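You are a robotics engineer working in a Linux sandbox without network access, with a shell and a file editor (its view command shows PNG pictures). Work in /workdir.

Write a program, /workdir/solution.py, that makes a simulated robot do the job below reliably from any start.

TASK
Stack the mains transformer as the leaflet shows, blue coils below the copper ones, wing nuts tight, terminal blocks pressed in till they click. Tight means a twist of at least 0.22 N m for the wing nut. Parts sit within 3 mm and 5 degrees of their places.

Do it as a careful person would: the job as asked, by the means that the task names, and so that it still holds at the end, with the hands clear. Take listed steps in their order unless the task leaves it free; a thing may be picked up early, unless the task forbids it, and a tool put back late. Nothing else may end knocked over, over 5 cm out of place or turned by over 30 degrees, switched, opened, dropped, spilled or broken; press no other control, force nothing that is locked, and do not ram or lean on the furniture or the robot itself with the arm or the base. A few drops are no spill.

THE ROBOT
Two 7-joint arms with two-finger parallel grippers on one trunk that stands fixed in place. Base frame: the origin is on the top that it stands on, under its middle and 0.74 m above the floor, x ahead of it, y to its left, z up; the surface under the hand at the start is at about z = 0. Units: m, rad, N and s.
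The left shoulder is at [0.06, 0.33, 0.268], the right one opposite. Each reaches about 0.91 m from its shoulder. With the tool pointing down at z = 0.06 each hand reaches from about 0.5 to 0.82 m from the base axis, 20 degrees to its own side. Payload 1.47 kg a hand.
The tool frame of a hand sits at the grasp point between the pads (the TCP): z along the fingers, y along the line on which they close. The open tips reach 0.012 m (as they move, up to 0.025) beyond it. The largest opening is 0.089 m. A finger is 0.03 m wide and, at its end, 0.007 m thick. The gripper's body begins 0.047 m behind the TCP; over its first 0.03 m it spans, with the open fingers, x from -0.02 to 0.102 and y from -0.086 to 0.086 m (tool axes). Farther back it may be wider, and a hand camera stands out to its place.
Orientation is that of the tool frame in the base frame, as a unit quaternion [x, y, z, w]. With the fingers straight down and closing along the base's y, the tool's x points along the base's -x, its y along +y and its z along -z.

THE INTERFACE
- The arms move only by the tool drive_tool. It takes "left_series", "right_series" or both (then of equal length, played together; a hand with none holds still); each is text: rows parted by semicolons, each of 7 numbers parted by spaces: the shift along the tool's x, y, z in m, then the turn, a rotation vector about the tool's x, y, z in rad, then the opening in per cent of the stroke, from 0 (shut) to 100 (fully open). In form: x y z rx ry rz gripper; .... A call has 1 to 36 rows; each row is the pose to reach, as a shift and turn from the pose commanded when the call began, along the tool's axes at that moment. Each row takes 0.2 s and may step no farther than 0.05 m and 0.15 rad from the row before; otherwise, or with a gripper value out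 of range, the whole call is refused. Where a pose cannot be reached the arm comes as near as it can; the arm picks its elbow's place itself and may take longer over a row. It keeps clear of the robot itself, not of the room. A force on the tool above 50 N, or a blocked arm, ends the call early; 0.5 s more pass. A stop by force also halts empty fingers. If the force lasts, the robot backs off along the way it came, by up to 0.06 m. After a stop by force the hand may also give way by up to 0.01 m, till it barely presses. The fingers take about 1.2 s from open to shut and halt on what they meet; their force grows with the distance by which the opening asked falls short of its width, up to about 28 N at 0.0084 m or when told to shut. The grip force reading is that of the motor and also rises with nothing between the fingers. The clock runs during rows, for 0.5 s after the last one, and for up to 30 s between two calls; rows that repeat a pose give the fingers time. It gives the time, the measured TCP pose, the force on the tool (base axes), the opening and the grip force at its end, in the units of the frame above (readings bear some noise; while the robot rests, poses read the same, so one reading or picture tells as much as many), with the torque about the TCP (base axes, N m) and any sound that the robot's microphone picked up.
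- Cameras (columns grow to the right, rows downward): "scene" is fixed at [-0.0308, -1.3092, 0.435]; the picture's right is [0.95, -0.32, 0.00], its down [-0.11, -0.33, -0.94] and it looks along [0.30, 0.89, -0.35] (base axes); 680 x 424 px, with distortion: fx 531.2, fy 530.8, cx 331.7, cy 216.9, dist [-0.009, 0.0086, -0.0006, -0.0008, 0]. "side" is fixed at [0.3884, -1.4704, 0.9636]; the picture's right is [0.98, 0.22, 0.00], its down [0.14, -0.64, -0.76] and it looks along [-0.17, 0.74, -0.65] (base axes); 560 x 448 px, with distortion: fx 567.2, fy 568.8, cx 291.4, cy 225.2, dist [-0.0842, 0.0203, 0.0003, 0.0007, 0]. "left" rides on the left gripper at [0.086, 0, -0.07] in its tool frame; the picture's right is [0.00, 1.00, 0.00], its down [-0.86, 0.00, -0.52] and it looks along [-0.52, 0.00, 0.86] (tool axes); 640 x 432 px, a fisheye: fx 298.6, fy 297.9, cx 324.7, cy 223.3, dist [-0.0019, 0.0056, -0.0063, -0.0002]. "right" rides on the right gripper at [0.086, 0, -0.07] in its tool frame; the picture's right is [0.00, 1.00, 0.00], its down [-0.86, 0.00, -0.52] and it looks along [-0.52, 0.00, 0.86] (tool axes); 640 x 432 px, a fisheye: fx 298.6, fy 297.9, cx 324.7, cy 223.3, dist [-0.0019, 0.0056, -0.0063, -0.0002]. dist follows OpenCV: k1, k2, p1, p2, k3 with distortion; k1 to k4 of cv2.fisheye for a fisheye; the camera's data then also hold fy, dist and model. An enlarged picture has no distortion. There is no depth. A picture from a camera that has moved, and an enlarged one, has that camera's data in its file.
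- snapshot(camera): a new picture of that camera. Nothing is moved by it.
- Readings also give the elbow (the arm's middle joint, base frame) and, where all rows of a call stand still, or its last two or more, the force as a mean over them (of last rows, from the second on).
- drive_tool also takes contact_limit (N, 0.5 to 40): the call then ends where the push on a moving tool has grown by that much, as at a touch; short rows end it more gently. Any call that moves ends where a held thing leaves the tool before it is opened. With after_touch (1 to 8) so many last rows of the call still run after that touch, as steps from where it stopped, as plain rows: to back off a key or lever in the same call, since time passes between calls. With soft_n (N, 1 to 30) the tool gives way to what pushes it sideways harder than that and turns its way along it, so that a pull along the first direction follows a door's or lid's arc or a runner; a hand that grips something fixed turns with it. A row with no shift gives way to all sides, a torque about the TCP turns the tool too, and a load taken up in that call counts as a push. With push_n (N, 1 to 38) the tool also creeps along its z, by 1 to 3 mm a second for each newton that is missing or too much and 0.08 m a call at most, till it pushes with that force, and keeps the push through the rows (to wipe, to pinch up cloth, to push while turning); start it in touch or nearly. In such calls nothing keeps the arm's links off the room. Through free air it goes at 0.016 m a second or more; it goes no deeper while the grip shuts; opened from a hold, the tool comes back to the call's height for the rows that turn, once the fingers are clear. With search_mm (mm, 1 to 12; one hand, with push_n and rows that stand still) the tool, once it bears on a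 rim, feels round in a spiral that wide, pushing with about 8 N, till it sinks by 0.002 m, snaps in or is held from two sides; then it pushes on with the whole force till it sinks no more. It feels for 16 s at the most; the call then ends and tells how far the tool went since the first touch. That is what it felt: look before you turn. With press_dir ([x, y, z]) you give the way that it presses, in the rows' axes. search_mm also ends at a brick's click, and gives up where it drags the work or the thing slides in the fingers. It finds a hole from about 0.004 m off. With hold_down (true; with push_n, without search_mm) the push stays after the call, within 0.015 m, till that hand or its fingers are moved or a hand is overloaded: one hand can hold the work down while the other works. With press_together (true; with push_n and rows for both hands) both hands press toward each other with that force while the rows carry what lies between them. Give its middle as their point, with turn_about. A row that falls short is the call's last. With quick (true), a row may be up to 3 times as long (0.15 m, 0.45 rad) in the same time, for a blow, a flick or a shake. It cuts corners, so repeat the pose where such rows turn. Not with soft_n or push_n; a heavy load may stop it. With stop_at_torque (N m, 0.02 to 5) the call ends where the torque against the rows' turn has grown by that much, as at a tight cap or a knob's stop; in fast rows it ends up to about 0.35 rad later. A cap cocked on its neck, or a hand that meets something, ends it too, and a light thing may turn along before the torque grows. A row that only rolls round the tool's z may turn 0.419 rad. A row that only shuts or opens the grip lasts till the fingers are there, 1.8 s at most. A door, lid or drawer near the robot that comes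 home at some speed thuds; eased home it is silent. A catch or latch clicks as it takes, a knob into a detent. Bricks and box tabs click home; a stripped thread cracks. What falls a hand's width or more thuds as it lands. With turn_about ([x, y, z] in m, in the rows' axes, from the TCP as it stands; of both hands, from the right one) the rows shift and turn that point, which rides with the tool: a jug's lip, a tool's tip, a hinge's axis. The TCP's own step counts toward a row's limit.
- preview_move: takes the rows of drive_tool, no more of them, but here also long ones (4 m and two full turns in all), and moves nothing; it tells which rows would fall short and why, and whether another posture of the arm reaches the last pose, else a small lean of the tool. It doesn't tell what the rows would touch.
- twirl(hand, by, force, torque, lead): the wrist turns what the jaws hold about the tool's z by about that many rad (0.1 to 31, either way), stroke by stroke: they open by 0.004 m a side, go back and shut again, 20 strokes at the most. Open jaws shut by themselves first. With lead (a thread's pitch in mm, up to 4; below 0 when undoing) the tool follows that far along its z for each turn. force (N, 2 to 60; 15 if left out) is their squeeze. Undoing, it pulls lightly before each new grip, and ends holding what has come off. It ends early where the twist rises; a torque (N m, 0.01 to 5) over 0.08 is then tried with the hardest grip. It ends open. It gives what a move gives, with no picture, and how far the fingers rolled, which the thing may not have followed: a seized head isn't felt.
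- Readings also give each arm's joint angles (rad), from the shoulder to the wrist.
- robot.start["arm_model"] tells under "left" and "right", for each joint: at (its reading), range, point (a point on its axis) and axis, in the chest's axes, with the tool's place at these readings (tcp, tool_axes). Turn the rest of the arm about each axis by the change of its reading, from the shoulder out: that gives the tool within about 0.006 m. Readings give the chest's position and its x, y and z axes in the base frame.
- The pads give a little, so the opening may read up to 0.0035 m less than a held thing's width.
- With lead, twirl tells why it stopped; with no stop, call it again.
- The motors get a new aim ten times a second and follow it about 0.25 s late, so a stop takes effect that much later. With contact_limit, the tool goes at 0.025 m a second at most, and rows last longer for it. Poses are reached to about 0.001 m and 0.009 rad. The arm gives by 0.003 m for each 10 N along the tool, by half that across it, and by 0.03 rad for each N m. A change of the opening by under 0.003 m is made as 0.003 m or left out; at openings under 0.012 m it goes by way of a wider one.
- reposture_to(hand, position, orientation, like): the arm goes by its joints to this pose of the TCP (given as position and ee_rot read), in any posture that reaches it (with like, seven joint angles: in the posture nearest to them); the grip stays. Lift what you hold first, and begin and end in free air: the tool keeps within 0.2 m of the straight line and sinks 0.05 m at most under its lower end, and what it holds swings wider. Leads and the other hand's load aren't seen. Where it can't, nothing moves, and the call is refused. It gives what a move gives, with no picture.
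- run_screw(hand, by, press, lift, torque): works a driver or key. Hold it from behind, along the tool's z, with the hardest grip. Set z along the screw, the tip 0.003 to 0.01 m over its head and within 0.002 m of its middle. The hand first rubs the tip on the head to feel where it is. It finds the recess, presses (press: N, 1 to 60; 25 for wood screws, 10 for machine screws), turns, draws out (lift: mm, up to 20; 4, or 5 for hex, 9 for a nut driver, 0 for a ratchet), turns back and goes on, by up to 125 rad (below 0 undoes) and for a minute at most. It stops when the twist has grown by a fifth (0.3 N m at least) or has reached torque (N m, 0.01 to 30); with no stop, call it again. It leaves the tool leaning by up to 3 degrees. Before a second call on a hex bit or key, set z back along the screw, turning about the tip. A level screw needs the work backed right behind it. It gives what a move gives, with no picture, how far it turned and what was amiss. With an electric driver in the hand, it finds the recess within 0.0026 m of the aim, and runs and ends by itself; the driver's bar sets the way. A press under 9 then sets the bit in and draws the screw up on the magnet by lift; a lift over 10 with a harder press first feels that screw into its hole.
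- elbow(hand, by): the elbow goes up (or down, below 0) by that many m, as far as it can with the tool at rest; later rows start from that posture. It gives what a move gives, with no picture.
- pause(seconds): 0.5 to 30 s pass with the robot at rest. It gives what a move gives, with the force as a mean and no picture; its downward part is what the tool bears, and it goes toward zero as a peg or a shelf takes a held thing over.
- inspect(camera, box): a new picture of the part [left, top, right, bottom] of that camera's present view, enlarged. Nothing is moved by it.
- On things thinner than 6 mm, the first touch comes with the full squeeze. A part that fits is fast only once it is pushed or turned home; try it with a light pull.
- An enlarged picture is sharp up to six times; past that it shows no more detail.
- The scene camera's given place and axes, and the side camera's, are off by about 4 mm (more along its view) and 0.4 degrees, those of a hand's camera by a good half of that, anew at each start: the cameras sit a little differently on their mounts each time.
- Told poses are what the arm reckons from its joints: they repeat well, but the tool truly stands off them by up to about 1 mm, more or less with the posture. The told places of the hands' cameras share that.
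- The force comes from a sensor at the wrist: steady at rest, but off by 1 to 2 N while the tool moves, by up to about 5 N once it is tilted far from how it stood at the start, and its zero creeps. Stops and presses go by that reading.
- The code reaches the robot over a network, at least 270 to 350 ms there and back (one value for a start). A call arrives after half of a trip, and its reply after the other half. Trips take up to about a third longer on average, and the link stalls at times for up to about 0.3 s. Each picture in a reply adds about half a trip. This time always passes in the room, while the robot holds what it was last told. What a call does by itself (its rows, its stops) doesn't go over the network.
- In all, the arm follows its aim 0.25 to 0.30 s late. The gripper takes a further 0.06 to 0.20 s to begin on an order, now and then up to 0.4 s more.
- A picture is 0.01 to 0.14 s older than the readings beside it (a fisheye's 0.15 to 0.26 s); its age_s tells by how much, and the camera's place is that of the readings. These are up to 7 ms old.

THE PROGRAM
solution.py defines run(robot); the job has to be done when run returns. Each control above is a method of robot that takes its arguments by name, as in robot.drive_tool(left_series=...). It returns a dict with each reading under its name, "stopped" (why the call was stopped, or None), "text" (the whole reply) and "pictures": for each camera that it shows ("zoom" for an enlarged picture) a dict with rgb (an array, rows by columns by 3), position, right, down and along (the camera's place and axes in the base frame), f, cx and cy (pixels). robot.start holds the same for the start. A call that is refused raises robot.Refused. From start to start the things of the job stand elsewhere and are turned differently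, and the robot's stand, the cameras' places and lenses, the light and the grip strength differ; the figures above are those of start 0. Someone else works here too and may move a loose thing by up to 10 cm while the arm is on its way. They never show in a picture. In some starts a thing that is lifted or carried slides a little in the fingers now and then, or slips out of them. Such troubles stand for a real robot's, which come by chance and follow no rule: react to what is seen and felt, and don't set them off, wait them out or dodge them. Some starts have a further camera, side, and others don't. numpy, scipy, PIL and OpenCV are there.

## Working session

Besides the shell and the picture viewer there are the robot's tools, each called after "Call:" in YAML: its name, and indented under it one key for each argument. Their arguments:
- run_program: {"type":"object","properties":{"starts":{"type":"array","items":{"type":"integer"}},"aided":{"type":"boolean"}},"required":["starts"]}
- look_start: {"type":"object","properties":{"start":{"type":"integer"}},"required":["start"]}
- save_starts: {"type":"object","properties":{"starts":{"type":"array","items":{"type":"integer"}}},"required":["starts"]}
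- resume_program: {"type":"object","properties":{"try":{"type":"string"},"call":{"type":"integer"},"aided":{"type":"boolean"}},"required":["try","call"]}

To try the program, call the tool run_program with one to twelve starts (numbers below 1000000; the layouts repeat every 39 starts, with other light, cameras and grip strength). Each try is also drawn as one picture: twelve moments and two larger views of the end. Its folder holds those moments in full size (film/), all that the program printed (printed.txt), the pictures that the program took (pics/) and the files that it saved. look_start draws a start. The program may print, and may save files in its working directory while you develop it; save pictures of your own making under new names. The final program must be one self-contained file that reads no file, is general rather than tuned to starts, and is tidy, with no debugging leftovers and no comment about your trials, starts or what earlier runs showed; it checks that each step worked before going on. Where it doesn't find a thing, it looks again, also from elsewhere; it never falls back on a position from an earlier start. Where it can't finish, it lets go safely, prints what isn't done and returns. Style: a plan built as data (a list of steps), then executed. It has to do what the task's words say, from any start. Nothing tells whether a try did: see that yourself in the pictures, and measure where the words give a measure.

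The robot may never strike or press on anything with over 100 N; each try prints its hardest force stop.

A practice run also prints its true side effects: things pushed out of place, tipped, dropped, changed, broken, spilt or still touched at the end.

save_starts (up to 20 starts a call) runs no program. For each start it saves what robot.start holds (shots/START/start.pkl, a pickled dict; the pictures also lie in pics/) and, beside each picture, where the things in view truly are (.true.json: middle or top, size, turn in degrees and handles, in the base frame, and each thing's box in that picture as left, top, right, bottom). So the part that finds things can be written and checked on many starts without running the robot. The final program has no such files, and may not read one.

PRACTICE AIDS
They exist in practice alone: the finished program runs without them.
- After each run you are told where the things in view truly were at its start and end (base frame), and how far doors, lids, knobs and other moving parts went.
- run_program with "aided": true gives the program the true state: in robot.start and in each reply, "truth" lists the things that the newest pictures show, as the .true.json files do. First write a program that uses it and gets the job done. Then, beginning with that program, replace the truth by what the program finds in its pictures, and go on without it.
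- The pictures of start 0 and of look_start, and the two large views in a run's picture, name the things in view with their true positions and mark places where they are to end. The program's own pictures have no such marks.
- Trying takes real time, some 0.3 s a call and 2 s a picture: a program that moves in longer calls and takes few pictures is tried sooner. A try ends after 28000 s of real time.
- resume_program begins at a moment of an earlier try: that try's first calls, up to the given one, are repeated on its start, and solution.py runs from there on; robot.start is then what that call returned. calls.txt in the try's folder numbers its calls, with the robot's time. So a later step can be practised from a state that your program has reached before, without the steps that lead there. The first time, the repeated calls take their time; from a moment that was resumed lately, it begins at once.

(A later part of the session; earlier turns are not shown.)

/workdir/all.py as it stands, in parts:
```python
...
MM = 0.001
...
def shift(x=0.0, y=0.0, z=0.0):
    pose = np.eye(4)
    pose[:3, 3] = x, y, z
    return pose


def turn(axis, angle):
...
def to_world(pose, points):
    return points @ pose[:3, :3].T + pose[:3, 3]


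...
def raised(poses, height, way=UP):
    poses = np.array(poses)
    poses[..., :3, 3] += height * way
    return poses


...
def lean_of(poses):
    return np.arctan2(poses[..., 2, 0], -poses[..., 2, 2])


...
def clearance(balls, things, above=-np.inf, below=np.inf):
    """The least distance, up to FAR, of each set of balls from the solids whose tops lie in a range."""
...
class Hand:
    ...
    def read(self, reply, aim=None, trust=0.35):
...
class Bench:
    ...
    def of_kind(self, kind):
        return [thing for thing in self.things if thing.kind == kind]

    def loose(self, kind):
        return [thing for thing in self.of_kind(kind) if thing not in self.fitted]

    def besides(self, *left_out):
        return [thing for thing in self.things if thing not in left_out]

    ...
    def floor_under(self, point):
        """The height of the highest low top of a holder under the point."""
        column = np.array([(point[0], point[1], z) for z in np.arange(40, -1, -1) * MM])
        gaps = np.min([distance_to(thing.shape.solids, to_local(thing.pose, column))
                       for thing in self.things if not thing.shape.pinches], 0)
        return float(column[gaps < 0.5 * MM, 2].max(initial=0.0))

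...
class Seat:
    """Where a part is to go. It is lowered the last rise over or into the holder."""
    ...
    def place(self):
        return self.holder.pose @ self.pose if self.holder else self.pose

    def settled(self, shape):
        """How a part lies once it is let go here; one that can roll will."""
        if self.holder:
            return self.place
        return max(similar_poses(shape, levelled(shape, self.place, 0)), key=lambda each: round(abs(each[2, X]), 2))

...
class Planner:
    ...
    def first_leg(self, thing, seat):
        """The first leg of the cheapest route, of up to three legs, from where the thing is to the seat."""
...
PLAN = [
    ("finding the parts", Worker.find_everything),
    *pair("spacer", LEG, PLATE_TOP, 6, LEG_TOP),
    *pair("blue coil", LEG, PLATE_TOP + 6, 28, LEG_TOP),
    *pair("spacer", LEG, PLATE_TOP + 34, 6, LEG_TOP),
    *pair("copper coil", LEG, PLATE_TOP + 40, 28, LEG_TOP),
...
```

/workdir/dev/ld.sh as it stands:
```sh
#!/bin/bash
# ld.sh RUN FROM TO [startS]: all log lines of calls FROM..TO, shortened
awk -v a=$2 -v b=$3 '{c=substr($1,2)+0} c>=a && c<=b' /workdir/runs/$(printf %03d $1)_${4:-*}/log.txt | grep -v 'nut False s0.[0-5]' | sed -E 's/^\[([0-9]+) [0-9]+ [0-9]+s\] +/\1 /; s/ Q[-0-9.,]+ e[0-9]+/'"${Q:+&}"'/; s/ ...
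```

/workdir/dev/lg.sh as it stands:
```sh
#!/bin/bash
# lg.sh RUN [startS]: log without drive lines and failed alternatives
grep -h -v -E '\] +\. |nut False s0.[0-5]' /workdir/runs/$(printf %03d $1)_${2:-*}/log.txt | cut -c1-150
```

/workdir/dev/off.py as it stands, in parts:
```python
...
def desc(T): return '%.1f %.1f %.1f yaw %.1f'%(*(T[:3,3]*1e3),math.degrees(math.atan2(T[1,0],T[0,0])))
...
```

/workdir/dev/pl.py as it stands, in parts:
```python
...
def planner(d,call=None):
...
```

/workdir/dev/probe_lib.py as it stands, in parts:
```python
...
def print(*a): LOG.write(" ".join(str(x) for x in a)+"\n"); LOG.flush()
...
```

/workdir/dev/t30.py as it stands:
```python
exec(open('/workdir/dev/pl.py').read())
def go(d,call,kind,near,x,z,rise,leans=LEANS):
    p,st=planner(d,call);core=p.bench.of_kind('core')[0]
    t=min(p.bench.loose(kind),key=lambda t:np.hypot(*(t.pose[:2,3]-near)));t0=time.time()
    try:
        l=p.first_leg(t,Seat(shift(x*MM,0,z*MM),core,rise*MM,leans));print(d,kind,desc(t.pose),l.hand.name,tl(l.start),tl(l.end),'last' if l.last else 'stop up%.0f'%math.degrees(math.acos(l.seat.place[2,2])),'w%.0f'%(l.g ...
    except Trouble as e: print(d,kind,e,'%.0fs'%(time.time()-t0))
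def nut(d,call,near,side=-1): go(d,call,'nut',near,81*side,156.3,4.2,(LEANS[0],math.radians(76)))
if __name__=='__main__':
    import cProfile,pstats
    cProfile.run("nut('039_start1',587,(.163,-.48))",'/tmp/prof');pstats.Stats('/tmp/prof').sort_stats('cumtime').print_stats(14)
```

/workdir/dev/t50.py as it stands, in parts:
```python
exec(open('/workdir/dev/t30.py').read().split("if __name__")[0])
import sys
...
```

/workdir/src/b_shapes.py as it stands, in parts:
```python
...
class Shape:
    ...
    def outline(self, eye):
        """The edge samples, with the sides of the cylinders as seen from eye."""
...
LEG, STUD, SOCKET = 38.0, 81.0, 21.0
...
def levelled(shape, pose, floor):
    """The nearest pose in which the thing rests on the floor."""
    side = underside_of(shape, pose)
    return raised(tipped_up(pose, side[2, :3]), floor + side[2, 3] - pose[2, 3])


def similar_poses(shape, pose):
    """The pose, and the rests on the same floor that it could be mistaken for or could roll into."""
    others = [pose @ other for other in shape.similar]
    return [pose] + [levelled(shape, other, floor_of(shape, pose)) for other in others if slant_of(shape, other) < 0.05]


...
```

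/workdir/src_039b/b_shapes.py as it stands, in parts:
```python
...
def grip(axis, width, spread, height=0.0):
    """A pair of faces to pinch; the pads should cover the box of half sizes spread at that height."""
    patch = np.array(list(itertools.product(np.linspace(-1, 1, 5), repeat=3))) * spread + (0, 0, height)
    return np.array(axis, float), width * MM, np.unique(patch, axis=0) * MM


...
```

```bash
cd /workdir && sed -n 1,146p src/a_geometry.py | grep -v '^$' | head -130
```

```text
"""Stacks the mains transformer as its leaflet shows.
The hand cameras survey the bench and every thing is found by fitting a wire model to the
pictures. PLAN lists the leaflet's steps. Each part is looked at again just before it is taken,
measured in the fingers above its seat, lowered under force control and checked in its place.
A part that lies on its side, or that no hand can take straight to its seat, is first set down
on a free spot. Lengths are in metres; part drawings are written in millimetres.
"""
import contextlib
import functools
import itertools
import math
from dataclasses import dataclass, field, replace
import cv2
import numpy as np
from scipy import fft
from scipy.spatial.transform import Rotation
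MM = 0.001
X, Y, Z = 0, 1, 2
QUARTER = math.pi / 2
UP = np.array([0.0, 0.0, 1.0])
class Trouble(Exception):
    """A step did not work out. The weight tells how much that speaks against trying the same again."""
    weight = 1
class Replan(Trouble):
    """The part is not where the plan had it; nothing has gone wrong yet."""
    weight = 0
class Lost(Trouble):
    """The part has left the fingers, or is not where it was."""
class Moved(Trouble):
    """What the part goes onto is not where it was."""
    weight = 0
class OutOfReach(Trouble):
    """An arm did not get to a pose."""
    weight = 2
class Blocked(Trouble):
    """An arm or its fingers met something on the way."""
    weight = 2
class GiveUp(Trouble):
    """There is nothing left to try."""
# ---------------------------------------------------------------- poses (4 x 4 matrices)
def shift(x=0.0, y=0.0, z=0.0):
    pose = np.eye(4)
    pose[:3, 3] = x, y, z
    return pose
def turn(axis, angle):
    pose = np.eye(4)
    i, j = (axis + 1) % 3, (axis + 2) % 3
    pose[i, i] = pose[j, j] = math.cos(angle)
    pose[j, i] = math.sin(angle)
    pose[i, j] = -pose[j, i]
    return pose
def make_pose(rotation, position):
    pose = shift(*position)
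    pose[:3, :3] = rotation
    return pose
def inverse(pose):
    return make_pose(pose[:3, :3].T, -pose[:3, :3].T @ pose[:3, 3])
def to_world(pose, points):
    return points @ pose[:3, :3].T + pose[:3, 3]
def to_local(pose, points):
    return (points - pose[:3, 3]) @ pose[:3, :3]
def from_twist(twist):
    return make_pose(Rotation.from_rotvec(twist[3:]).as_matrix(), twist[:3])
def to_twist(pose):
    return np.concatenate([pose[:3, 3], Rotation.from_matrix(pose[:3, :3]).as_rotvec()])
def raised(poses, height, way=UP):
    poses = np.array(poses)
    poses[..., :3, 3] += height * way
    return poses
def way_up(tools):
    """The steepest direction in which the pads can slide off what lies between them."""
    closing = tools[..., :3, Y]
    return unit(UP - closing * closing[..., Z:])
def tipped_up(pose, up):
    """The pose, turned the shortest way so that its own direction up points upward."""
    tip = Rotation.align_vectors([UP], [pose[:3, :3] @ up])[0].as_matrix()
    return make_pose(tip @ pose[:3, :3], pose[:3, 3])
def angle_between(a, b):
    return math.acos(np.clip((np.sum(a[:3, :3] * b[:3, :3]) - 1) / 2, -1, 1))
def alike_among(poses, grain):
    """One index for each group of poses that round to the same, and each pose's group."""
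    _, first, back = np.unique(np.round(poses[:, :3] / grain + 0.01), axis=0, return_index=True, return_inverse=True)
    return first, back.ravel()
def gap_between(a, b):
    return float(np.hypot(*(a[:2, 3] - b[:2, 3])))
def unit(vectors):
    return vectors / np.maximum(np.linalg.norm(vectors, axis=-1, keepdims=True), 1e-12)
def wrapped(angle):
    return (angle + math.pi) % (2 * math.pi) - math.pi
def tool_pose(position, heading, lean=0.0):
    """Fingers down with the camera toward heading; a lean above 0 raises the camera's side."""
    return shift(*position) @ turn(Z, heading) @ turn(X, math.pi) @ turn(Y, lean)
```

```bash
cd /workdir && cat > dev/route.py <<'E'
# route.py SEED N KINDS : offline routes from random rests
exec(open('/workdir/dev/t30.py').read().split("if __name__")[0])
import re
rng=np.random.default_rng(int(sys.argv[1]));kinds=sys.argv[3].split(',')
runs=[d.split('/')[-1] for d in sorted(glob.glob('/workdir/runs/04[12]_start*'))]
def seat_of(p,kind):
    n=len([t for t in p.bench.fitted if t.kind==kind])
    f=[s for name,s in PLAN if name==kind][n]
    return Seat(shift(f.x*MM,0,f.z*MM),p.bench.of_kind(f.holder)[0],f.rise*MM,f.leans)
for case in range(int(sys.argv[2])):
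    d=rng.choice(runs);kind=rng.choice(kinds).replace('_',' ')
    calls=[int(m) for m in re.findall(r'^\[(\d+) \d+ \d+s\] LEG '+kind,open(f'/workdir/runs/{d}/log.txt').read(),re.M)]
    if not calls: continue
    call=int(rng.choice(calls))
    try: p,st=planner(d,call);seat=seat_of(p,kind)
    except Exception as e: continue
    if not p.bench.loose(kind): continue
    t=p.bench.loose(kind)[0];S=t.shape;mid=p.bench.room.pose[1,3]
    for _ in range(200):
        r=S.rests[rng.integers(len(S.rests))].pose@S.alike[rng.integers(len(S.alike))]
        P=shift(rng.uniform(.06,.52),mid+rng.uniform(-.5,.5))@turn(Z,rng.uniform(0,6.283))@r
        P=raised(P,p.bench.floor_under(P[:3,3]));pts=to_world(P,S.outline(np.ones(3))[:,:3])
        if clearance(np.c_[pts,np.zeros(len(pts))][None],p.bench.besides(t))[0]>-0.3*MM: break
    t.pose=P;out=[];t0=time.time();res='LOOP'
    head=f'{d}:{call} {kind} ({desc(P)} up{np.round(P[2,:3],2)})'
    for k in range(7):
        try: l=p.first_leg(t,seat)
        except Trouble as e: res=str(e);break
        out.append('%s%s l%.0f>%.0f c%.1f'%(l.hand.name[0],'*'*l.grip.rough,math.degrees(lean_of(l.start)),math.degrees(lean_of(l.end)),l.grip.cost))
        if l.last: res='ok';break
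        t.pose=l.seat.settled(S)
        if kind=='nut' and abs(l.seat.place[2,X])<.05 and abs(t.pose[2,X])>.1:
            t.pose=[q for q in similar_poses(S,levelled(S,l.seat.place,0)) if abs(q[2,X])>.1][rng.integers(2)]
    print(res,len(out),head,'|',', '.join(out),'%.0fs'%(time.time()-t0),flush=True)
E
export OMP_NUM_THREADS=1 OPENBLAS_NUM_THREADS=1
(python3 dev/route.py 1 60 nut > /tmp/route1.txt 2>&1 &) ; (python3 dev/route.py 2 70 terminal,terminal,sleeve,blue_coil,copper_coil,yoke,washer,spacer,bar > /tmp/route2.txt 2>&1 &); sleep 2
bash dev/lg.sh 42 start43 | grep -n -E 'LEG|TROUBLE' | head -24 | cut -c1-170
```

```text
18:[59 133 328s] LEG spacer (337.7 83.1 20.0 y1.8 t0.0) right w50 (337.7 83.1 40.6 h92 l-0) -> (321.9 -36.2 57.6 h100 l0) last 1.3s
24:[92 226 365s] LEG spacer (420.8 87.5 20.0 y2.6 t0.0) left w50 (420.8 87.5 40.6 h-87 l0) -> (335.0 -111.8 57.6 h-80 l0) last 0.3s
30:[121 284 394s] LEG blue coil (117.4 164.3 14.0 y3.6 t0.0) right w50 (117.6 160.8 26.9 h-86 l-15) -> (201.7 149.4 26.9 h60 l-15) stop 2.2s
36:[147 344 420s] LEG blue coil (199.7 146.0 14.0 y150.1 t0.0) right w50 (199.7 146.0 23.7 h60 l-0) -> (321.0 -36.9 63.9 h100 l0) last 0.1s
44:[180 398 452s] LEG blue coil (483.3 296.8 14.0 y52.3 t0.0) left w50 (483.3 296.8 23.6 h52 l-0) -> (334.8 -111.7 63.1 h-80 l0) last 0.2s
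47:[199 442 467s] TROUBLE in take : the fingers did not close on the blue coil
48:[199 442 468s] LEG blue coil (482.6 296.1 14.0 y52.2 t0.0) left w50 (482.6 296.1 23.7 h-128 l0) -> (334.7 -112.0 64.0 h-80 l-0) last 0.3s
52:[208 458 475s] TROUBLE in take : the blue coil is not where it was
57:[244 550 551s] LEG blue coil (568.8 250.8 14.0 y126.5 t0.0) left w50 (566.8 253.6 26.9 h127 l-15) -> (421.7 -10.6 26.9 h60 l-15) stop 0.6s
62:[265 604 575s] LEG blue coil (420.4 -13.8 14.0 y60.0 t0.0) left w50 (420.4 -13.8 23.6 h60 l-0) -> (334.7 -111.8 63.9 h-80 l-0) last 0.1s
68:[294 661 611s] LEG spacer (333.4 166.7 20.0 y2.1 t0.0) right w50 (333.4 166.7 38.4 h92 l-0) -> (321.1 -37.1 89.4 h100 l-0) last 0.1s
74:[324 720 647s] LEG spacer (417.0 170.4 20.0 y3.0 t0.0) left w50 (417.0 170.4 38.4 h-87 l-0) -> (334.7 -111.9 89.4 h-80 l0) last 0.2s
82:[356 780 688s] LEG copper coil (80.1 -227.3 14.0 y7.6 t0.0) right w54 (79.3 -209.2 37.3 h90 l-30) -> (208.3 162.5 37.3 h60 l-30) stop 3.7s
89:[381 838 713s] LEG copper coil (205.7 158.1 13.9 y-29.3 t0.0) right w50 (205.7 158.1 23.6 h61 l-0) -> (320.9 -37.1 97.7 h100 l-0) last 0.1s
95:[407 883 745s] LEG copper coil (111.6 -414.6 14.0 y13.4 t0.0) right w52 (115.7 -430.9 37.0 h-75 l-30) -> (171.7 -485.6 37.0 h-45 l-30) stop 4.5s
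100:[425 920 762s] LEG copper coil (159.4 -473.3 14.0 y44.5 t0.0) right w50 (161.8 -475.7 27.0 h-45 l-15) -> (335.3 -115.0 100.7 h-80 l-15) last 1.1s
111:[475 1015 833s] LEG copper coil (200.3 147.1 14.0 y149.9 t0.0) right w50 (200.3 147.1 23.6 h60 l0) -> (335.0 -111.7 97.4 h100 l0) last 0.1s
117:[502 1063 861s] LEG yoke (419.6 -132.1 12.0 y85.3 t0.0) right w24 (418.9 -140.3 30.3 h85 l30) -> (326.5 -66.1 132.9 h-80 l30) last 2.5s
132:[560 1169 924s] LEG yoke (179.6 167.5 12.0 y-150.2 t0.0) right w24 (179.6 167.5 26.7 h30 l0) -> (328.6 -74.4 129.9 h100 l0) last 0.2s
138:[585 1215 952s] LEG sleeve (404.0 -268.2 57.0 y0.0 t0.0) right w15 (404.0 -268.2 110.8 h15 l0) -> (313.4 5.5 133.6 h55 l-0) last 2.9s
144:[611 1265 981s] LEG sleeve (401.0 -388.6 57.0 y0.0 t0.0) right w15 (401.0 -388.6 110.8 h-15 l-0) -> (342.5 -153.8 133.5 h25 l-0) last 0.5s
150:[637 1311 1009s] LEG bar (195.5 -47.8 16.0 y85.5 t0.0) left w30 (195.5 -47.8 35.0 h-94 l0) -> (327.9 -74.1 149.4 h-80 l0) last 0.2s
157:[666 1366 1042s] LEG washer (273.4 -265.1 19.5 y-0.0 t0.0) left w24 (273.4 -265.1 40.2 h-15 l0) -> (313.3 5.3 157.2 h-49 l0) last 1.1s
163:[693 1411 1076s] LEG washer (271.3 -385.5 19.5 y-0.0 t0.0) right w24 (267.5 -384.5 43.5 h-15 l-15) -> (340.5 -156.4 159.8 h41 l-15) last 0.6s
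```

```bash
cd /workdir && W=170 bash dev/ld.sh 42 515 560 start43; echo; W=170 bash dev/ld.sh 42 438 462 start43
```

```text
515 . r 15 {'cl': 3} (417.9 -139.3 34.3 h85 l30) op 35.6 g0 F [-0.4, -0.2, -0.1] Tz 0.01  
516 . r 18 {'cl': 2} (418.3 -138.9 28.5 h85 l30) op 35.6 g0 F [-0.4, -0.1, 0.3] Tz 0.0 stop 16 (right)
517 . r 2  (418.0 -139.2 29.5 h85 l30) op 24.0 g28 F [-0.8, 1.0, 1.6] Tz 0.09  
518 . r 2  (418.0 -139.5 68.4 h85 l30) op 24.0 g28 F [-0.2, -0.1, -4.8] Tz 0.0  
520 . r 36  (340.2 11.2 215.4 h-76 l-0) op 24.0 g28 F [-0.2, 0.2, -4.6] Tz 0.03  
521 . r 8  (327.0 -66.3 144.1 h-80 l30) op 24.0 g28 F [-0.9, -0.1, -4.8] Tz 0.11  
522 LOAD#78 yoke held s1.05 [ 0.96 -0.35  0.96] [-0.03 -0.09 -0.11]
523 measure#79 core True s1.00 (328.2 -74.2 -0.0 y100.2 t0.1) moved [-0.04 -0.08 -0.04] 0.1deg
524 . r 2  (326.0 -65.2 145.0 h-80 l30) op 24.0 g28 F [-0.7, -0.1, -4.6] Tz 0.1  
525 LOAD#80 yoke held s0.97 [ 0.94 -0.36  0.97] [ 0.02 -0.17 -0.19]
526 measure#81 core True s0.98 (328.2 -74.1 -0.1 y100.2 t0.1) moved [-0.02  0.03 -0.07] 0.1deg
527 . r 15 {'cl': 3} (326.7 -65.0 136.1 h-80 l30) op 24.0 g28 F [-0.7, -0.2, -3.5] Tz 0.09 stop 12 (right)
528 . r 6 {'cl': 3} (326.8 -65.0 136.0 h-80 l30) op 24.0 g28 F [-0.4, -0.2, -3.1] Tz 0.06 stop 4 (right)
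529 . r 2  (325.7 -65.3 167.9 h-80 l30) op 24.0 g28 F [-1.0, 0.1, -4.9] Tz 0.11  
530 . elbow r  {'hand': 'right', 'by': 0.2} (325.8 -65.0 168.2 h-80 l30) op 24.0 g28 F [-0.4, 0.6, -4.8] Tz 0.07  {'right hand out of reach, approached as far as the arm 
532 . r 6  (273.1 -17.5 198.7 h-80 l30) op 24.0 g28 F [-0.4, -0.2, -4.8] Tz 0.09  
534 . elbow r  {'hand': 'right', 'by': 0.2} (273.2 -17.6 198.6 h-80 l30) op 24.0 g28 F [-0.1, -0.2, -4.9] Tz 0.07  {'right hand out of reach, approached as far as the arm
536 . r 6  (361.2 -2.0 197.6 h-80 l30) op 24.0 g27 F [-0.6, -0.2, -4.8] Tz 0.09  
537 measure#82 core True s1.07 (328.3 -74.2 0.1 y100.1 t0.1) moved [ 0.16 -0.01  0.11] 0.2deg
538 . elbow r  {'hand': 'right', 'by': 0.2} (360.8 -1.8 197.9 h-80 l30) op 24.0 g28 F [-0.8, 0.2, -4.5] Tz 0.09  {'right hand out of reach, approached as far as the arm c
540 . r 6  (326.1 -65.2 145.0 h-80 l30) op 24.0 g28 F [-0.5, 0.2, -4.5] Tz 0.09  
541 LOAD#83 yoke held s0.88 [ 0.69 -0.52  0.71] [ 0.12 -0.11 -0.44]
542 measure#84 core True s1.02 (328.3 -74.2 0.2 y100.1 t0.1) moved [ 0.02 -0.07  0.19] 0.1deg
543 . r 15 {'cl': 3} (326.6 -65.6 136.1 h-80 l30) op 24.0 g28 F [-0.3, -0.4, -3.6] Tz 0.06 stop 13 (right)
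544 . r 6 {'cl': 3} (326.7 -65.3 136.0 h-80 l30) op 24.0 g28 F [-0.5, -0.1, -2.7] Tz 0.07 stop 5 (right)
545 . r 2  (326.7 -65.7 167.5 h-80 l30) op 24.0 g28 F [-0.6, 0.1, -4.6] Tz 0.09  
545 > put
547 . r 36  (306.8 168.7 124.5 h114 l-0) op 24.0 g28 F [-0.4, -0.1, -4.5] Tz 0.06  
548 . r 20  (186.9 171.6 65.4 h-150 l30) op 24.0 g27 F [-0.8, -0.1, -5.1] Tz 0.09  
549 LOAD#85 yoke SLID s0.92 [-1.75 -0.25  6.89] [-0.03  0.03 -0.06]
550 . r 2  (189.0 171.6 72.3 h-150 l30) op 24.0 g28 F [-1.0, 0.1, -5.1] Tz 0.09  
551 LOAD#86 yoke SLID s1.15 [ 0.64  0.11 -2.66] [-0.01 -5.04  0.12]
552 . r 2  (189.0 172.0 68.5 h-150 l35) op 24.0 g28 F [-0.6, -0.4, -5.0] Tz 0.04  
553 LOAD#87 yoke held s1.15 [ 0.11 -0.31  0.1 ] [ 0.04  0.05 -0.17]
554 . r 9 {'cl': 7} (189.5 172.8 37.7 h-150 l35) op 24.0 g27 F [-0.9, -0.1, -5.4] Tz 0.08  
555 . r 8 {'cl': 3} (189.4 172.9 35.9 h-150 l35) op 24.0 g28 F [-1.0, -0.2, -4.1] Tz 0.07 stop 5 (right)
556 . r 6 {'cl': 3} (189.3 172.8 35.9 h-150 l35) op 24.0 g28 F [-0.9, -0.4, -4.0] Tz 0.08 stop 4 (right)
557 . r 2  (189.4 172.8 35.9 h-150 l35) op 29.6 g0 F [-0.8, 0.0, -0.8] Tz 0.08  
558 . r 2  (189.2 172.4 70.7 h-150 l35) op 29.6 g0 F [-0.7, 0.0, -0.8] Tz 0.07  
559 . r 2  (189.3 172.4 70.9 h-150 l35) op 47.6 g0 F [-1.0, -0.2, -0.7] Tz 0.07  
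560 measure#88 yoke True s0.87 (179.6 167.5 12.0 y-150.2 t0.0) moved [-0.41  1.12 -0.  ] 0.2deg
560 LEG yoke (179.6 167.5 12.0 y-150.2 t0.0) right w24 (179.6 167.5 26.7 h30 l0) -> (328.6 -74.4 129.9 h100 l0) last 0.2s

438 . r 18 {'cl': 2} (162.1 -476.2 24.0 h-46 l-15) op 61.6 g0 F [0.1, 0.2, 0.5] Tz 0.05 stop 18 (right)
439 . r 2  (163.1 -477.1 26.0 h-45 l-15) op 50.0 g28 F [-0.5, -0.7, 5.6] Tz 0.03  
440 . r 2  (161.4 -475.5 64.1 h-45 l-15) op 50.0 g28 F [-0.3, 0.2, -1.9] Tz 0.04  
442 . r 31  (334.8 -116.7 140.4 h-80 l-15) op 50.0 g28 F [0.1, 0.1, -1.6] Tz 0.05  
443 LOAD#64 copper coil held s1.13 [ 0.25 -0.4   0.15] [-0.13 -0.23 -0.04]
444 measure#65 core True s0.90 (328.1 -74.2 -0.3 y100.3 t0.0) moved [-0.11 -0.23 -0.27] 0.0deg
445 . r 19 {'cl': 6} (335.6 -116.0 123.0 h-80 l-15) op 50.0 g28 F [-0.3, -0.2, -1.7] Tz 0.04  
446 . r 6 {'cl': 7} (335.6 -116.1 112.1 h-80 l-15) op 50.0 g29 F [-0.5, -0.7, -1.7] Tz 0.03 stop 6 (right)
447 . r 3 {'cl': 7} (335.9 -116.2 111.9 h-80 l-15) op 50.0 g28 F [0.0, 0.0, -1.7] Tz 0.03 stop 3 (right)
448 . r 15 {'cl': 3} (335.7 -116.4 112.1 h-80 l-15) op 50.0 g28 F [-0.6, -0.3, -1.9] Tz 0.0 stop 4 (right)
449 . r 15 {'cl': 3} (335.7 -116.5 112.1 h-80 l-15) op 50.0 g28 F [-0.5, 0.0, -1.6] Tz 0.03 stop 4 (right)
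450 . r 3  (334.9 -116.1 163.5 h-80 l-15) op 50.0 g28 F [-0.6, -0.3, -1.8] Tz 0.01  
452 . r 5  (286.1 -93.3 193.2 h-80 l-15) op 50.0 g28 F [-0.3, -0.2, -1.7] Tz 0.02  
455 . r 6  (374.0 -77.7 192.8 h-80 l-15) op 50.0 g28 F [-0.3, 0.4, -1.8] Tz 0.03  
456 measure#66 core True s0.91 (328.1 -74.0 0.0 y100.2 t0.2) moved [0.01 0.21 0.02] 0.2deg
458 . r 7  (335.5 -116.6 140.4 h-80 l-15) op 50.0 g28 F [0.0, -0.1, -1.5] Tz 0.03  
459 LOAD#67 copper coil held s1.14 [ 0.04 -0.46 -0.06] [-0.15 -0.31 -0.02]
460 measure#68 core True s0.91 (328.1 -74.0 -0.1 y100.2 t0.1) moved [ 0.05 -0.02 -0.14] 0.2deg
461 . r 19 {'cl': 6} (335.0 -116.6 122.9 h-80 l-15) op 50.0 g28 F [-0.2, -0.2, -1.8] Tz 0.03  
462 . r 6 {'cl': 7} (336.1 -116.6 112.2 h-80 l-15) op 50.0 g28 F [0.0, -0.3, -1.7] Tz 0.04 stop 6 (right)
```

```bash
cd /workdir && W=170 bash dev/ld.sh 42 572 585 start43; W=170 bash dev/ld.sh 42 492 502 start43; ls runs/042_start43 runs/042_start43/film; cat /tmp/route1.txt /tmp/route2.txt | cut -c1-200
```

```text
572 . r 15 {'cl': 3} (179.9 167.5 30.5 h30 l-0) op 35.6 g0 F [-0.6, 0.3, -0.4] Tz 0.05  
573 . r 5 {'cl': 2} (179.4 167.1 26.4 h30 l-0) op 35.6 g0 F [-0.5, 0.3, -0.3] Tz 0.05  
574 . r 2  (179.4 167.2 26.6 h30 l-0) op 24.0 g27 F [-0.3, 1.0, -0.6] Tz 0.03  
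575 . r 2  (178.8 167.4 65.9 h30 l-0) op 24.0 g28 F [-1.1, -0.2, -4.6] Tz 0.05  
577 . r 21  (327.9 -74.0 141.9 h100 l0) op 24.0 g28 F [-0.6, 0.5, -4.7] Tz 0.05  
578 LOAD#91 yoke held s0.95 [-0.04 -0.39  0.13] [-0.08  0.27 -0.29]
579 measure#92 core True s0.90 (328.0 -74.4 -0.0 y100.3 t0.1) moved [ 0.01 -0.05 -0.02] 0.1deg
580 . r 15 {'cl': 3} (329.1 -73.7 130.7 h100 l-0) op 24.0 g28 F [-0.2, 0.0, -3.1] Tz 0.04 stop 15 (right)
581 . r 4 {'cl': 3} (329.2 -73.8 130.7 h100 l-0) op 24.0 g28 F [-0.2, 0.3, -2.6] Tz 0.03 stop 4 (right)
582 . r 2  (329.2 -73.8 130.7 h100 l-0) op 29.6 g0 F [-0.8, -0.1, 0.0] Tz 0.06  
583 . r 2  (328.4 -73.7 165.5 h100 l-0) op 29.6 g0 F [-0.9, 0.2, -0.5] Tz 0.05  
584 . r 2  (328.4 -73.7 165.4 h100 l-0) op 47.6 g0 F [-0.7, 0.0, -0.4] Tz 0.04  
585 measure#93 yoke True s1.04 (329.2 -74.4 115.0 y-79.5 t0.1) moved [ 1.27 -0.22  0.01] 0.1deg
585 LEG sleeve (404.0 -268.2 57.0 y0.0 t0.0) right w15 (404.0 -268.2 110.8 h15 l0) -> (313.4 5.5 133.6 h55 l-0) last 2.9s
492 . r 17  (334.8 -111.7 138.7 h100 l-0) op 50.0 g28 F [-0.2, 0.1, -1.6] Tz 0.03  
493 LOAD#73 copper coil held s1.08 [-0.12 -0.11 -0.07] [-0.06  0.06 -0.07]
494 measure#74 core True s0.99 (328.0 -74.2 -0.3 y100.1 t0.0) moved [-0.04  0.1  -0.35] 0.1deg
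495 . r 20 {'cl': 6} (335.1 -111.5 120.0 h100 l-0) op 50.0 g28 F [-0.7, -0.1, -1.8] Tz 0.05  
496 . r 6 {'cl': 7} (335.1 -111.6 102.8 h100 l-0) op 50.0 g28 F [-0.7, 0.1, -1.3] Tz 0.04  
497 . r 8 {'cl': 3} (334.7 -111.6 98.0 h100 l0) op 50.0 g28 F [-0.2, 0.0, -0.5] Tz 0.04 stop 8 (right)
498 . r 3 {'cl': 3} (334.4 -111.8 98.2 h100 l-0) op 50.0 g28 F [-0.4, 0.0, -1.6] Tz 0.04 stop 3 (right)
499 . r 2  (334.7 -111.7 97.9 h100 l0) op 55.6 g0 F [-0.5, 0.0, 0.2] Tz 0.03  
500 . r 3  (334.6 -111.9 161.4 h100 l0) op 55.6 g0 F [-0.9, 0.1, -0.2] Tz 0.04  
501 . r 2  (334.8 -111.7 162.5 h100 l0) op 73.6 g0 F [-0.5, -0.2, -0.1] Tz 0.04  
502 measure#75 copper coil True s1.08 (334.4 -111.7 87.7 y-170.0 t0.0) moved [-0.22 -0.07  0.02] 0.1deg
502 LEG yoke (419.6 -132.1 12.0 y85.3 t0.0) right w24 (418.9 -140.3 30.3 h85 l30) -> (326.5 -66.1 132.9 h-80 l30) last 2.5s
runs/042_start43:
calls.txt
film
film.png
log.txt
pics
printed.txt
solution.py
v

runs/042_start43/film:
00_0s.png
01_54s.png
02_122s.png
03_233s.png
04_370s.png
05_596s.png
06_962s.png
07_1189s.png
08_1472s.png
09_1816s.png
10_2237s.png
11_2656s.png
ok 1 042_start51:433 sleeve (102.3 -182.9 47.0 yaw -172.7 up[0. 0. 1.]) | l l-15>-15 c0.0 4s
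ok 1 042_start50:344 bar (129.0 -105.1 4.0 yaw 60.9 up[0. 0. 1.]) | l l-0>0 c0.9 0s
ok 1 042_start43:637 bar (351.3 393.8 4.0 yaw 65.9 up[0. 0. 1.]) | l l-0>0 c0.9 0s
ok 1 041_start5:111 blue coil (295.1 200.0 14.0 yaw 99.2 up[0. 0. 1.]) | r l-0>-0 c0.0 0s
ok 1 041_start49:496 bar (372.7 214.9 4.0 yaw -128.0 up[0. 0. 1.]) | r l-0>-0 c0.9 0s
ok 3 041_start8:146 blue coil (456.6 36.6 25.0 yaw 141.2 up[0. 1. 0.]) | l* l0>0 c1.8, l l-30>60 c0.8, l l-0>0 c0.0 11s
ok 3 042_start45:151 blue coil (159.5 -691.1 25.0 yaw 13.9 up[ 0. -1. -0.]) | r l-15>-15 c0.1, r l-30>60 c0.8, l l0>-0 c0.0 9s
ok 1 042_start41:403 washer (473.0 311.2 1.5 yaw 93.6 up[0. 0. 1.]) | l l-0>0 c1.9 1s
ok 1 042_start48:666 bar (139.0 -607.1 4.0 yaw -142.6 up[ 0.  0. -1.]) | r l0>-0 c0.9 0s
```

```bash
cd /workdir && bash dev/lg.sh 42 start39 | grep -E 'yoke' | cut -c1-150 | head -24; echo; bash dev/lg.sh 42 start53 | grep -B6 -A3 -E 'TROUBLE' | cut -c1-150 | head -70
```

```text
[50 120 292s] FIND yoke ['(139.6 -63.2 12.0 y160.3 t0.0) 0.65']
[281 621 611s] LEG yoke (139.6 -63.2 12.0 y160.3 t0.0) right w24 (139.6 -63.2 26.7 h-20 l-0) -> (421.8 -392.0 130.0 h-86 l-0) last 0.3s
[290 634 621s]   measure#45 yoke False s0.51 (139.6 -63.2 12.0 y160.3 t0.0) moved [0. 0. 0.] 0.0deg
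[290 634 621s]   measure#46 yoke False s0.51 (139.6 -63.2 12.0 y160.3 t0.0) moved [0. 0. 0.] 0.0deg
[290 634 621s] TROUBLE in take : the yoke is not where it was
[306 670 638s] SEARCH#47 yoke [139.65 -63.24  12.  ] 4 views
[319 699 663s] LOCATE#48 yoke guess (138.0 -63.9 10.2 y159.8 t1.2) -> (138.1 -64.5 12.0 y-20.2 t0.0) slant 0 s0.80 4 views 8s None
[319 699 663s] LEG yoke (138.1 -64.5 12.0 y-20.2 t0.0) right w24 (138.1 -64.5 26.7 h-20 l-0) -> (421.7 -391.8 129.8 h-86 l-0) last 0.1s
[332 731 675s]   measure#50 yoke False s0.57 (138.1 -64.5 12.0 y-20.2 t0.0) moved [0. 0. 0.] 0.0deg
[332 731 675s]   measure#51 yoke False s0.57 (138.1 -64.5 12.0 y-20.2 t0.0) moved [0. 0. 0.] 0.0deg
[332 731 675s] TROUBLE in take : the yoke is not where it was
[348 767 688s] SEARCH#52 yoke [138.15 -64.49  12.  ] 4 views
[361 797 709s] LOCATE#53 yoke guess (138.2 -63.8 10.8 y-20.2 t1.3) -> (138.2 -64.4 12.0 y-20.2 t0.0) slant 0 s0.81 4 views 7s None
[361 797 709s] LEG yoke (138.2 -64.4 12.0 y-20.2 t0.0) right w24 (138.2 -64.4 26.7 h-20 l-0) -> (421.9 -391.8 130.0 h-86 l-0) last 0.2s
[374 830 720s]   measure#55 yoke False s0.56 (138.2 -64.4 12.0 y-20.2 t0.0) moved [0. 0. 0.] 0.0deg
[374 830 720s]   measure#56 yoke False s0.56 (138.2 -64.4 12.0 y-20.2 t0.0) moved [0. 0. 0.] 0.0deg
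[374 830 720s] TROUBLE in take : the yoke is not where it was
[390 866 736s] SEARCH#57 yoke [138.23 -64.41  12.  ] 4 views
[402 893 763s] LOCATE#58 yoke guess (138.2 -63.8 10.2 y-20.2 t1.0) -> (138.0 -64.4 12.0 y-20.2 t0.0) slant 0 s0.81 4 views 14s None
[402 893 763s] LEG yoke (138.0 -64.4 12.0 y-20.2 t0.0) right w24 (138.0 -64.4 26.7 h-20 l-0) -> (421.9 -392.0 129.7 h-86 l-0) last 0.3s
[415 926 776s]   measure#60 yoke False s0.58 (138.0 -64.4 12.0 y-20.2 t0.0) moved [0. 0. 0.] 0.0deg
[415 926 776s]   measure#61 yoke False s0.58 (138.0 -64.4 12.0 y-20.2 t0.0) moved [0. 0. 0.] 0.0deg
[415 926 776s] TROUBLE in take : the yoke is not where it was
[430 962 790s] SEARCH#62 yoke [138.04 -64.42  12.  ] 4 views

[586 1220 1104s]   measure#96 nut True s0.96 (339.0 -621.5 8.0 y172.8 t0.0) moved [-1.47  0.08 -0.  ] 1.1deg
[586 1220 1104s]   measure#97 nut True s0.69 (339.3 -621.6 8.0 y170.2 t18.3) moved [-1.21 -0.01 -0.  ] 3.7deg
[595 1236 1111s]   LOAD#99 nut held s1.12 [ 0.22 -0.75  0.17] [ 0.27 -0.   -0.12]
[596 1236 1113s]   measure#100 core True s0.93 (330.0 -187.8 0.5 y92.1 t0.2) moved [0.03 0.01 0.46] 0.2deg
[601 1248 1123s]  > tighten
[605 1257 1126s]   measure#101 nut True s1.04 (333.2 -268.8 156.1 y-178.0 t0.5) moved [ 0.71 -0.01 -0.64] 0.3deg
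[606 1259 1127s] TROUBLE in run_down : the right arm fell short
[611 1267 1130s]   preview: left hand would fall short: row 27, 28 ( ... other arm; short by 0.026 m and 0.017 rad; no clear posture reaches the last 
[611 1267 1130s]  > straighten
[618 1280 1134s]   preview: left hand would fall short: row 8, 9, 10 ...  other arm; short by 0.021 m and 0.0 rad; no clear posture reaches the last p
[618 1280 1134s] TROUBLE in swing : the left arm finds no way there
[625 1297 1139s]   measure#102 nut True s1.00 (333.6 -268.8 157.1 y-178.1 t0.4) moved [0.43 0.02 1.02] 0.1deg
[631 1305 1149s]   measure#103 nut True s0.90 (333.3 -269.5 156.2 y-61.8 t0.4) moved [-0.36 -0.71 -0.95] 0.4deg
[637 1317 1162s]   measure#104 nut True s0.91 (333.6 -269.4 155.6 y-61.2 t0.5) moved [ 0.13 -0.37 -0.57] 0.5deg
--
[773 1585 1384s]   measure#143 terminal True s0.71 (441.0 -46.4 9.0 y-179.7 t0.0) moved [0.21 0.37 0.  ] 0.0deg
[773 1585 1385s]   measure#144 terminal False s0.37 (440.8 -46.7 8.0 y-179.8 t0.0) moved [0. 0. 0.] 0.0deg
[773 1585 1385s]   measure#145 terminal False s0.43 (440.8 -46.7 9.0 y0.2 t0.0) moved [0. 0. 0.] 0.0deg
[773 1585 1386s]   measure#146 terminal False s0.35 (440.8 -46.7 8.0 y0.2 t0.0) moved [0. 0. 0.] 0.0deg
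[773 1585 1386s]   measure#147 terminal True s0.80 (441.0 -46.7 9.0 y-0.1 t0.0) moved [ 0.17  0.07 -0.  ] 0.3deg
[773 1585 1387s]   measure#148 terminal True s0.71 (441.0 -47.1 9.0 y0.0 t0.0) moved [ 0.21 -0.36  0.  ] 0.2deg
[773 1585 1387s] TROUBLE in take : the terminal lies a little differently
[773 1585 1392s] LEG terminal (441.0 -46.7 9.0 y-0.1 t0.0) right w28 (441.0 -27.6 27.2 h-90 l60) -> (385.1 -407.2 36.1 h-4 l-30) stop 4.8s
[781 1604 1398s]   measure#149 board True s1.13 (332.5 -403.7 -0.2 y-94.2 t0.1) moved [ 0.45 -0.47 -0.16] 0.1deg
[785 1614 1401s]   measure#150 terminal True s0.79 (441.1 -46.8 9.0 y-0.0 t0.0) moved [ 0.14 -0.2  -0.  ] 0.1deg
--
[836 1716 1467s]   measure#198 terminal True s0.69 (445.6 -547.8 9.0 y-84.0 t0.0) moved [-1.13  0.01 -0.  ] 2.6deg
[836 1716 1468s]   measure#199 terminal False s0.38 (446.7 -547.8 8.0 y-81.4 t0.0) moved [0. 0. 0.] 0.0deg
[836 1716 1468s]   measure#200 terminal False s0.48 (446.7 -547.8 9.0 y98.6 t0.0) moved [0. 0. 0.] 0.0deg
[836 1716 1468s]   measure#201 terminal False s0.35 (446.7 -547.8 8.0 y98.6 t0.0) moved [0. 0. 0.] 0.0deg
[836 1716 1468s]   measure#202 terminal True s0.82 (445.7 -547.8 9.0 y96.6 t0.0) moved [-1.05  0.02 -0.  ] 2.0deg
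[836 1716 1468s]   measure#203 terminal True s0.68 (446.4 -547.7 9.0 y97.6 t0.0) moved [-0.36  0.14  0.  ] 1.0deg
[836 1716 1468s] TROUBLE in take : the terminal lies a little differently
[836 1716 1471s] LEG terminal (445.7 -547.8 9.0 y96.6 t0.0) right w28 (426.7 -550.0 27.2 h7 l60) -> (385.6 -406.7 36.9 h-4 l-30) stop 2.6s
[844 1732 1476s]   measure#204 board True s1.12 (332.5 -402.9 -0.5 y-94.0 t0.1) moved [-0.07  0.07 -0.52] 0.1deg
[848 1740 1479s]   measure#205 terminal True s0.80 (445.6 -547.7 9.0 y96.4 t0.0) moved [-0.08  0.12 -0.  ] 0.1deg
```

```bash
cd /workdir && W=260 bash dev/ld.sh 42 596 628 start53; grep -n -A12 '^6*0*606\b' runs/042_start53/calls.txt | cut -c1-300 | head -5; bash dev/lg.sh 42 start55 | grep -E 'TROUBLE|LEG' | tail -22 | cut -c1-150
```

```text
596 measure#100 core True s0.93 (330.0 -187.8 0.5 y92.1 t0.2) moved [0.03 0.01 0.46] 0.2deg
597 . r 19 {'cl': 3} (333.8 -289.2 158.9 h92 l75) op 38.9 g28 F [-1.9, 0.8, 0.8] Tz -0.23 stop 18 (right)
598 . r 3 {'cl': 3} (333.8 -289.2 158.8 h92 l75) op 38.9 g28 F [-1.8, 0.4, 0.2] Tz -0.23 stop 3 (right)
599 . r 2  (333.8 -289.2 158.8 h92 l75) op 45.5 g0 F [-1.6, 0.1, -0.3] Tz -0.23  
600 . r 2  (333.5 -289.4 198.7 h92 l75) op 45.5 g0 F [-1.6, 0.1, -0.2] Tz -0.23  
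601 . r 2  (333.5 -289.5 198.6 h92 l75) op 63.5 g0 F [-1.6, 0.1, -0.3] Tz -0.23  
601 > tighten
602 . elbow r  {'hand': 'right', 'by': 0.2} (333.5 -289.5 198.6 h92 l75) op 63.5 g0 F [-1.7, 0.2, -0.2] Tz -0.24  {'right hand out of reach, approached as far as the arm can': 'row 1'}
604 . r 35  (332.7 -269.0 220.2 h2 l0) op 48.4 g0 F [-0.6, 0.0, 0.4] Tz 0.01  
605 measure#101 nut True s1.04 (333.2 -268.8 156.1 y-178.0 t0.5) moved [ 0.71 -0.01 -0.64] 0.3deg
606 . r 2  (332.8 -268.7 215.0 h2 l0) op 48.4 g0 F [-0.4, 0.1, 0.6] Tz 0.01  {'right hand out of reach, approached as far as the arm can': "row 1 (row 1: the arm would meet the robot's body; short by 0.031 m and 0.0 rad)"}
606 TROUBLE in run_down : the right arm fell short
607 . r 2  (332.8 -268.8 215.1 h2 l0) op 48.4 g0 F [-0.2, 0.1, 0.5] Tz 0.01  
608 . elbow r  {'hand': 'right', 'by': 0.2} (332.8 -268.8 215.1 h2 l0) op 48.4 g0 F [-0.2, 0.2, 0.6] Tz 0.01  {'right hand out of reach, approached as far as the arm can': 'row 1'}
610 . r 20  (183.9 -647.6 361.5 h-69 l-0) op 48.4 g0 F [-0.2, 0.0, 0.5] Tz 0.01  
611 preview: left hand would fall short: row 27, 28 ( ... other arm; short by 0.026 m and 0.017 rad; no clear posture reaches the last pose from here; it does with the tool turned by [-0.192, 0.175, 0.0] rad about the base axes)
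611 > straighten
612 . l 2  (184.7 646.3 360.5 h68 l0) op 48.1 g0 F [0.9, -0.1, 0.2] Tz -0.02  
613 . l 2  (184.7 646.3 360.5 h68 l0) op 48.1 g0 F [1.0, -0.1, 0.3] Tz -0.02  
614 . repos l  {'hand': 'left'} (184.3 645.8 400.1 h68 l-0) op 48.1 g0 F [1.0, -0.5, 0.5] Tz -0.03  
615 . repos l  {'hand': 'left'} (444.0 499.9 400.2 h24 l0) op 48.1 g0 F [0.8, -0.3, 0.3] Tz -0.03  
616 . repos l  {'hand': 'left'} (452.4 181.4 399.5 h-21 l-0) op 48.1 g0 F [1.0, -0.4, 0.2] Tz -0.02  
617 . repos l  {'hand': 'left'} (234.7 -52.1 400.4 h2 l-0) op 48.1 g0 F [0.8, -0.2, 0.4] Tz -0.03  
618 preview: left hand would fall short: row 8, 9, 10 ...  other arm; short by 0.021 m and 0.0 rad; no clear posture reaches the last pose from here; it does with the tool turned by [-0.262, -0.017, 0.0] rad about the base axes)
618 TROUBLE in swing : the left arm finds no way there
619 . l 2  (234.7 -52.1 400.5 h2 l-0) op 48.1 g0 F [0.7, -0.2, 0.4] Tz -0.02  
621 . l 36  (184.1 647.4 359.4 h69 l-0) op 48.1 g0 F [1.0, -0.2, 0.5] Tz -0.04  
622 . elbow r  {'hand': 'right', 'by': 0.2} (183.9 -647.3 360.7 h-69 l-0) op 48.4 g0 F [0.2, 0.2, 0.4] Tz 0.01  {'right hand out of reach, approached as far as the arm can': 'row 1'}
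624 . r 20  (333.4 -269.2 217.8 h2 l-0) op 48.4 g0 F [-0.1, 0.2, 0.5] Tz 0.01  
625 measure#102 nut True s1.00 (333.6 -268.8 157.1 y-178.1 t0.4) moved [0.43 0.02 1.02] 0.1deg
626 . r 2  (332.9 -269.0 185.2 h2 l-0) op 48.4 g0 F [0.0, 0.2, 0.6] Tz 0.01  
627 . r 1  (332.9 -269.0 185.3 h2 l-0) op 48.4 g0 F [0.0, 0.2, 0.7] Tz 0.01  
628 . r 2  (332.9 -268.9 185.2 h2 l-0) op 3.2 g26 F [0.1, 0.8, 0.6] Tz 0.01  
606:606 1259.1 s drive_tool
607-607 1260.3 s drive_tool
608-608 1261.4 s elbow
609-609 1261.8 s preview_move
610-610 1266.6 s drive_tool
[303 723 611s] LEG copper coil (139.4 81.4 14.0 y-90.2 t0.0) right w50 (139.4 81.4 23.6 h90 l-0) -> (318.3 85.5 97.6 h89 l-0) last 0.1s
[330 772 647s] LEG copper coil (446.2 -392.8 14.0 y63.8 t0.0) right w50 (446.2 -392.8 23.6 h-26 l0) -> (317.4 8.9 97.6 h89 l0) last 0.3s
[355 818 675s] LEG yoke (439.8 192.6 12.0 y45.2 t0.0) right w24 (439.8 192.6 26.7 h45 l-0) -> (317.6 46.8 129.9 h89 l-0) last 0.4s
[382 862 703s] LEG sleeve (393.2 -110.8 57.0 y0.0 t0.0) right w15 (393.2 -110.8 110.8 h30 l-0) -> (319.0 127.7 133.9 h59 l-0) last 2.9s
[409 915 733s] LEG sleeve (393.1 -230.7 57.0 y0.0 t0.0) right w15 (393.1 -230.7 110.8 h15 l0) -> (316.7 -34.7 133.1 h44 l0) last 0.5s
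[435 966 767s] LEG bar (209.4 66.7 16.0 y83.0 t0.0) right w30 (209.4 66.7 35.0 h83 l-0) -> (316.9 46.6 149.2 h89 l0) last 0.8s
[461 1011 803s] LEG washer (265.0 -110.8 19.5 y-0.0 t0.0) left w24 (265.0 -110.8 40.2 h-0 l0) -> (318.6 128.1 157.3 h-31 l-0) last 0.9s
[490 1071 852s] LEG washer (263.6 -230.0 19.5 y-0.0 t0.0) left w24 (263.6 -230.0 40.2 h-0 l0) -> (316.6 -33.3 156.6 h-61 l0) last 0.8s
[516 1117 895s] LEG nut (172.7 -93.8 8.0 y-64.0 t0.0) left w39 (170.7 -94.8 28.2 h-154 l-15) -> (308.7 111.3 157.9 h59 l75) last 2.5s
[627 1360 1143s] LEG nut (203.2 -321.2 8.0 y83.1 t0.0) right w39 (209.0 -321.9 29.5 h-7 l-30) -> (337.6 -33.9 162.7 h179 l60) last 3.2s
[766 1641 1415s] LEG terminal (507.0 -241.4 9.0 y107.1 t0.0) right w28 (508.4 -240.9 25.8 h17 l-0) -> (440.0 105.2 25.8 h-90 l-0) stop 11.2s
[784 1679 1436s] LEG terminal (439.4 105.9 9.0 y-179.9 t0.0) left w28 (439.5 86.8 27.2 h90 l60) -> (381.8 -170.8 37.1 h-0 l-30) stop 3.4s
[813 1752 1466s] LEG terminal (361.4 -170.6 17.9 y90.2 t0.1) left w18 (361.4 -170.6 37.2 h-90 l-0) -> (317.0 68.4 162.4 h-92 l0) last 0.5s
[836 1805 1508s] LEG terminal (257.8 -319.1 9.0 y137.7 t0.0) left w28 (270.6 -305.0 27.2 h-132 l60) -> (380.9 -171.0 37.0 h-0 l-30) stop 4.6s
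[848 1833 1524s] TROUBLE in take : the fingers met something beside the terminal
[848 1833 1533s] LEG terminal (256.4 -319.2 9.0 y138.9 t0.0) left w28 (256.1 -319.5 29.0 h49 l-15) -> (139.7 -93.1 29.0 h-30 l-15) stop 8.8s
[853 1850 1539s] TROUBLE in take : the terminal lies a little differently
[853 1850 1543s] LEG terminal (256.6 -319.9 9.0 y-40.5 t0.0) left w28 (256.4 -320.2 29.0 h50 l-15) -> (139.7 -93.1 29.0 h-30 l-15) stop 3.5s
[872 1889 1563s] LEG terminal (140.9 -94.0 9.0 y-119.7 t0.0) left w28 (157.4 -103.4 27.2 h150 l60) -> (311.1 -170.2 37.1 h-0 l-30) stop 3.1s
[882 1912 1573s] TROUBLE in take : the terminal lies a little differently
[882 1912 1577s] LEG terminal (140.8 -93.9 9.0 y60.2 t0.0) left w28 (157.4 -103.3 27.2 h150 l60) -> (381.2 -170.4 36.9 h-0 l-30) stop 4.4s
[910 1980 1607s] LEG terminal (361.7 -170.2 17.9 y90.6 t0.0) left w18 (361.7 -170.2 37.2 h-89 l-0) -> (317.1 27.4 161.8 h-91 l-0) last 0.5s
```

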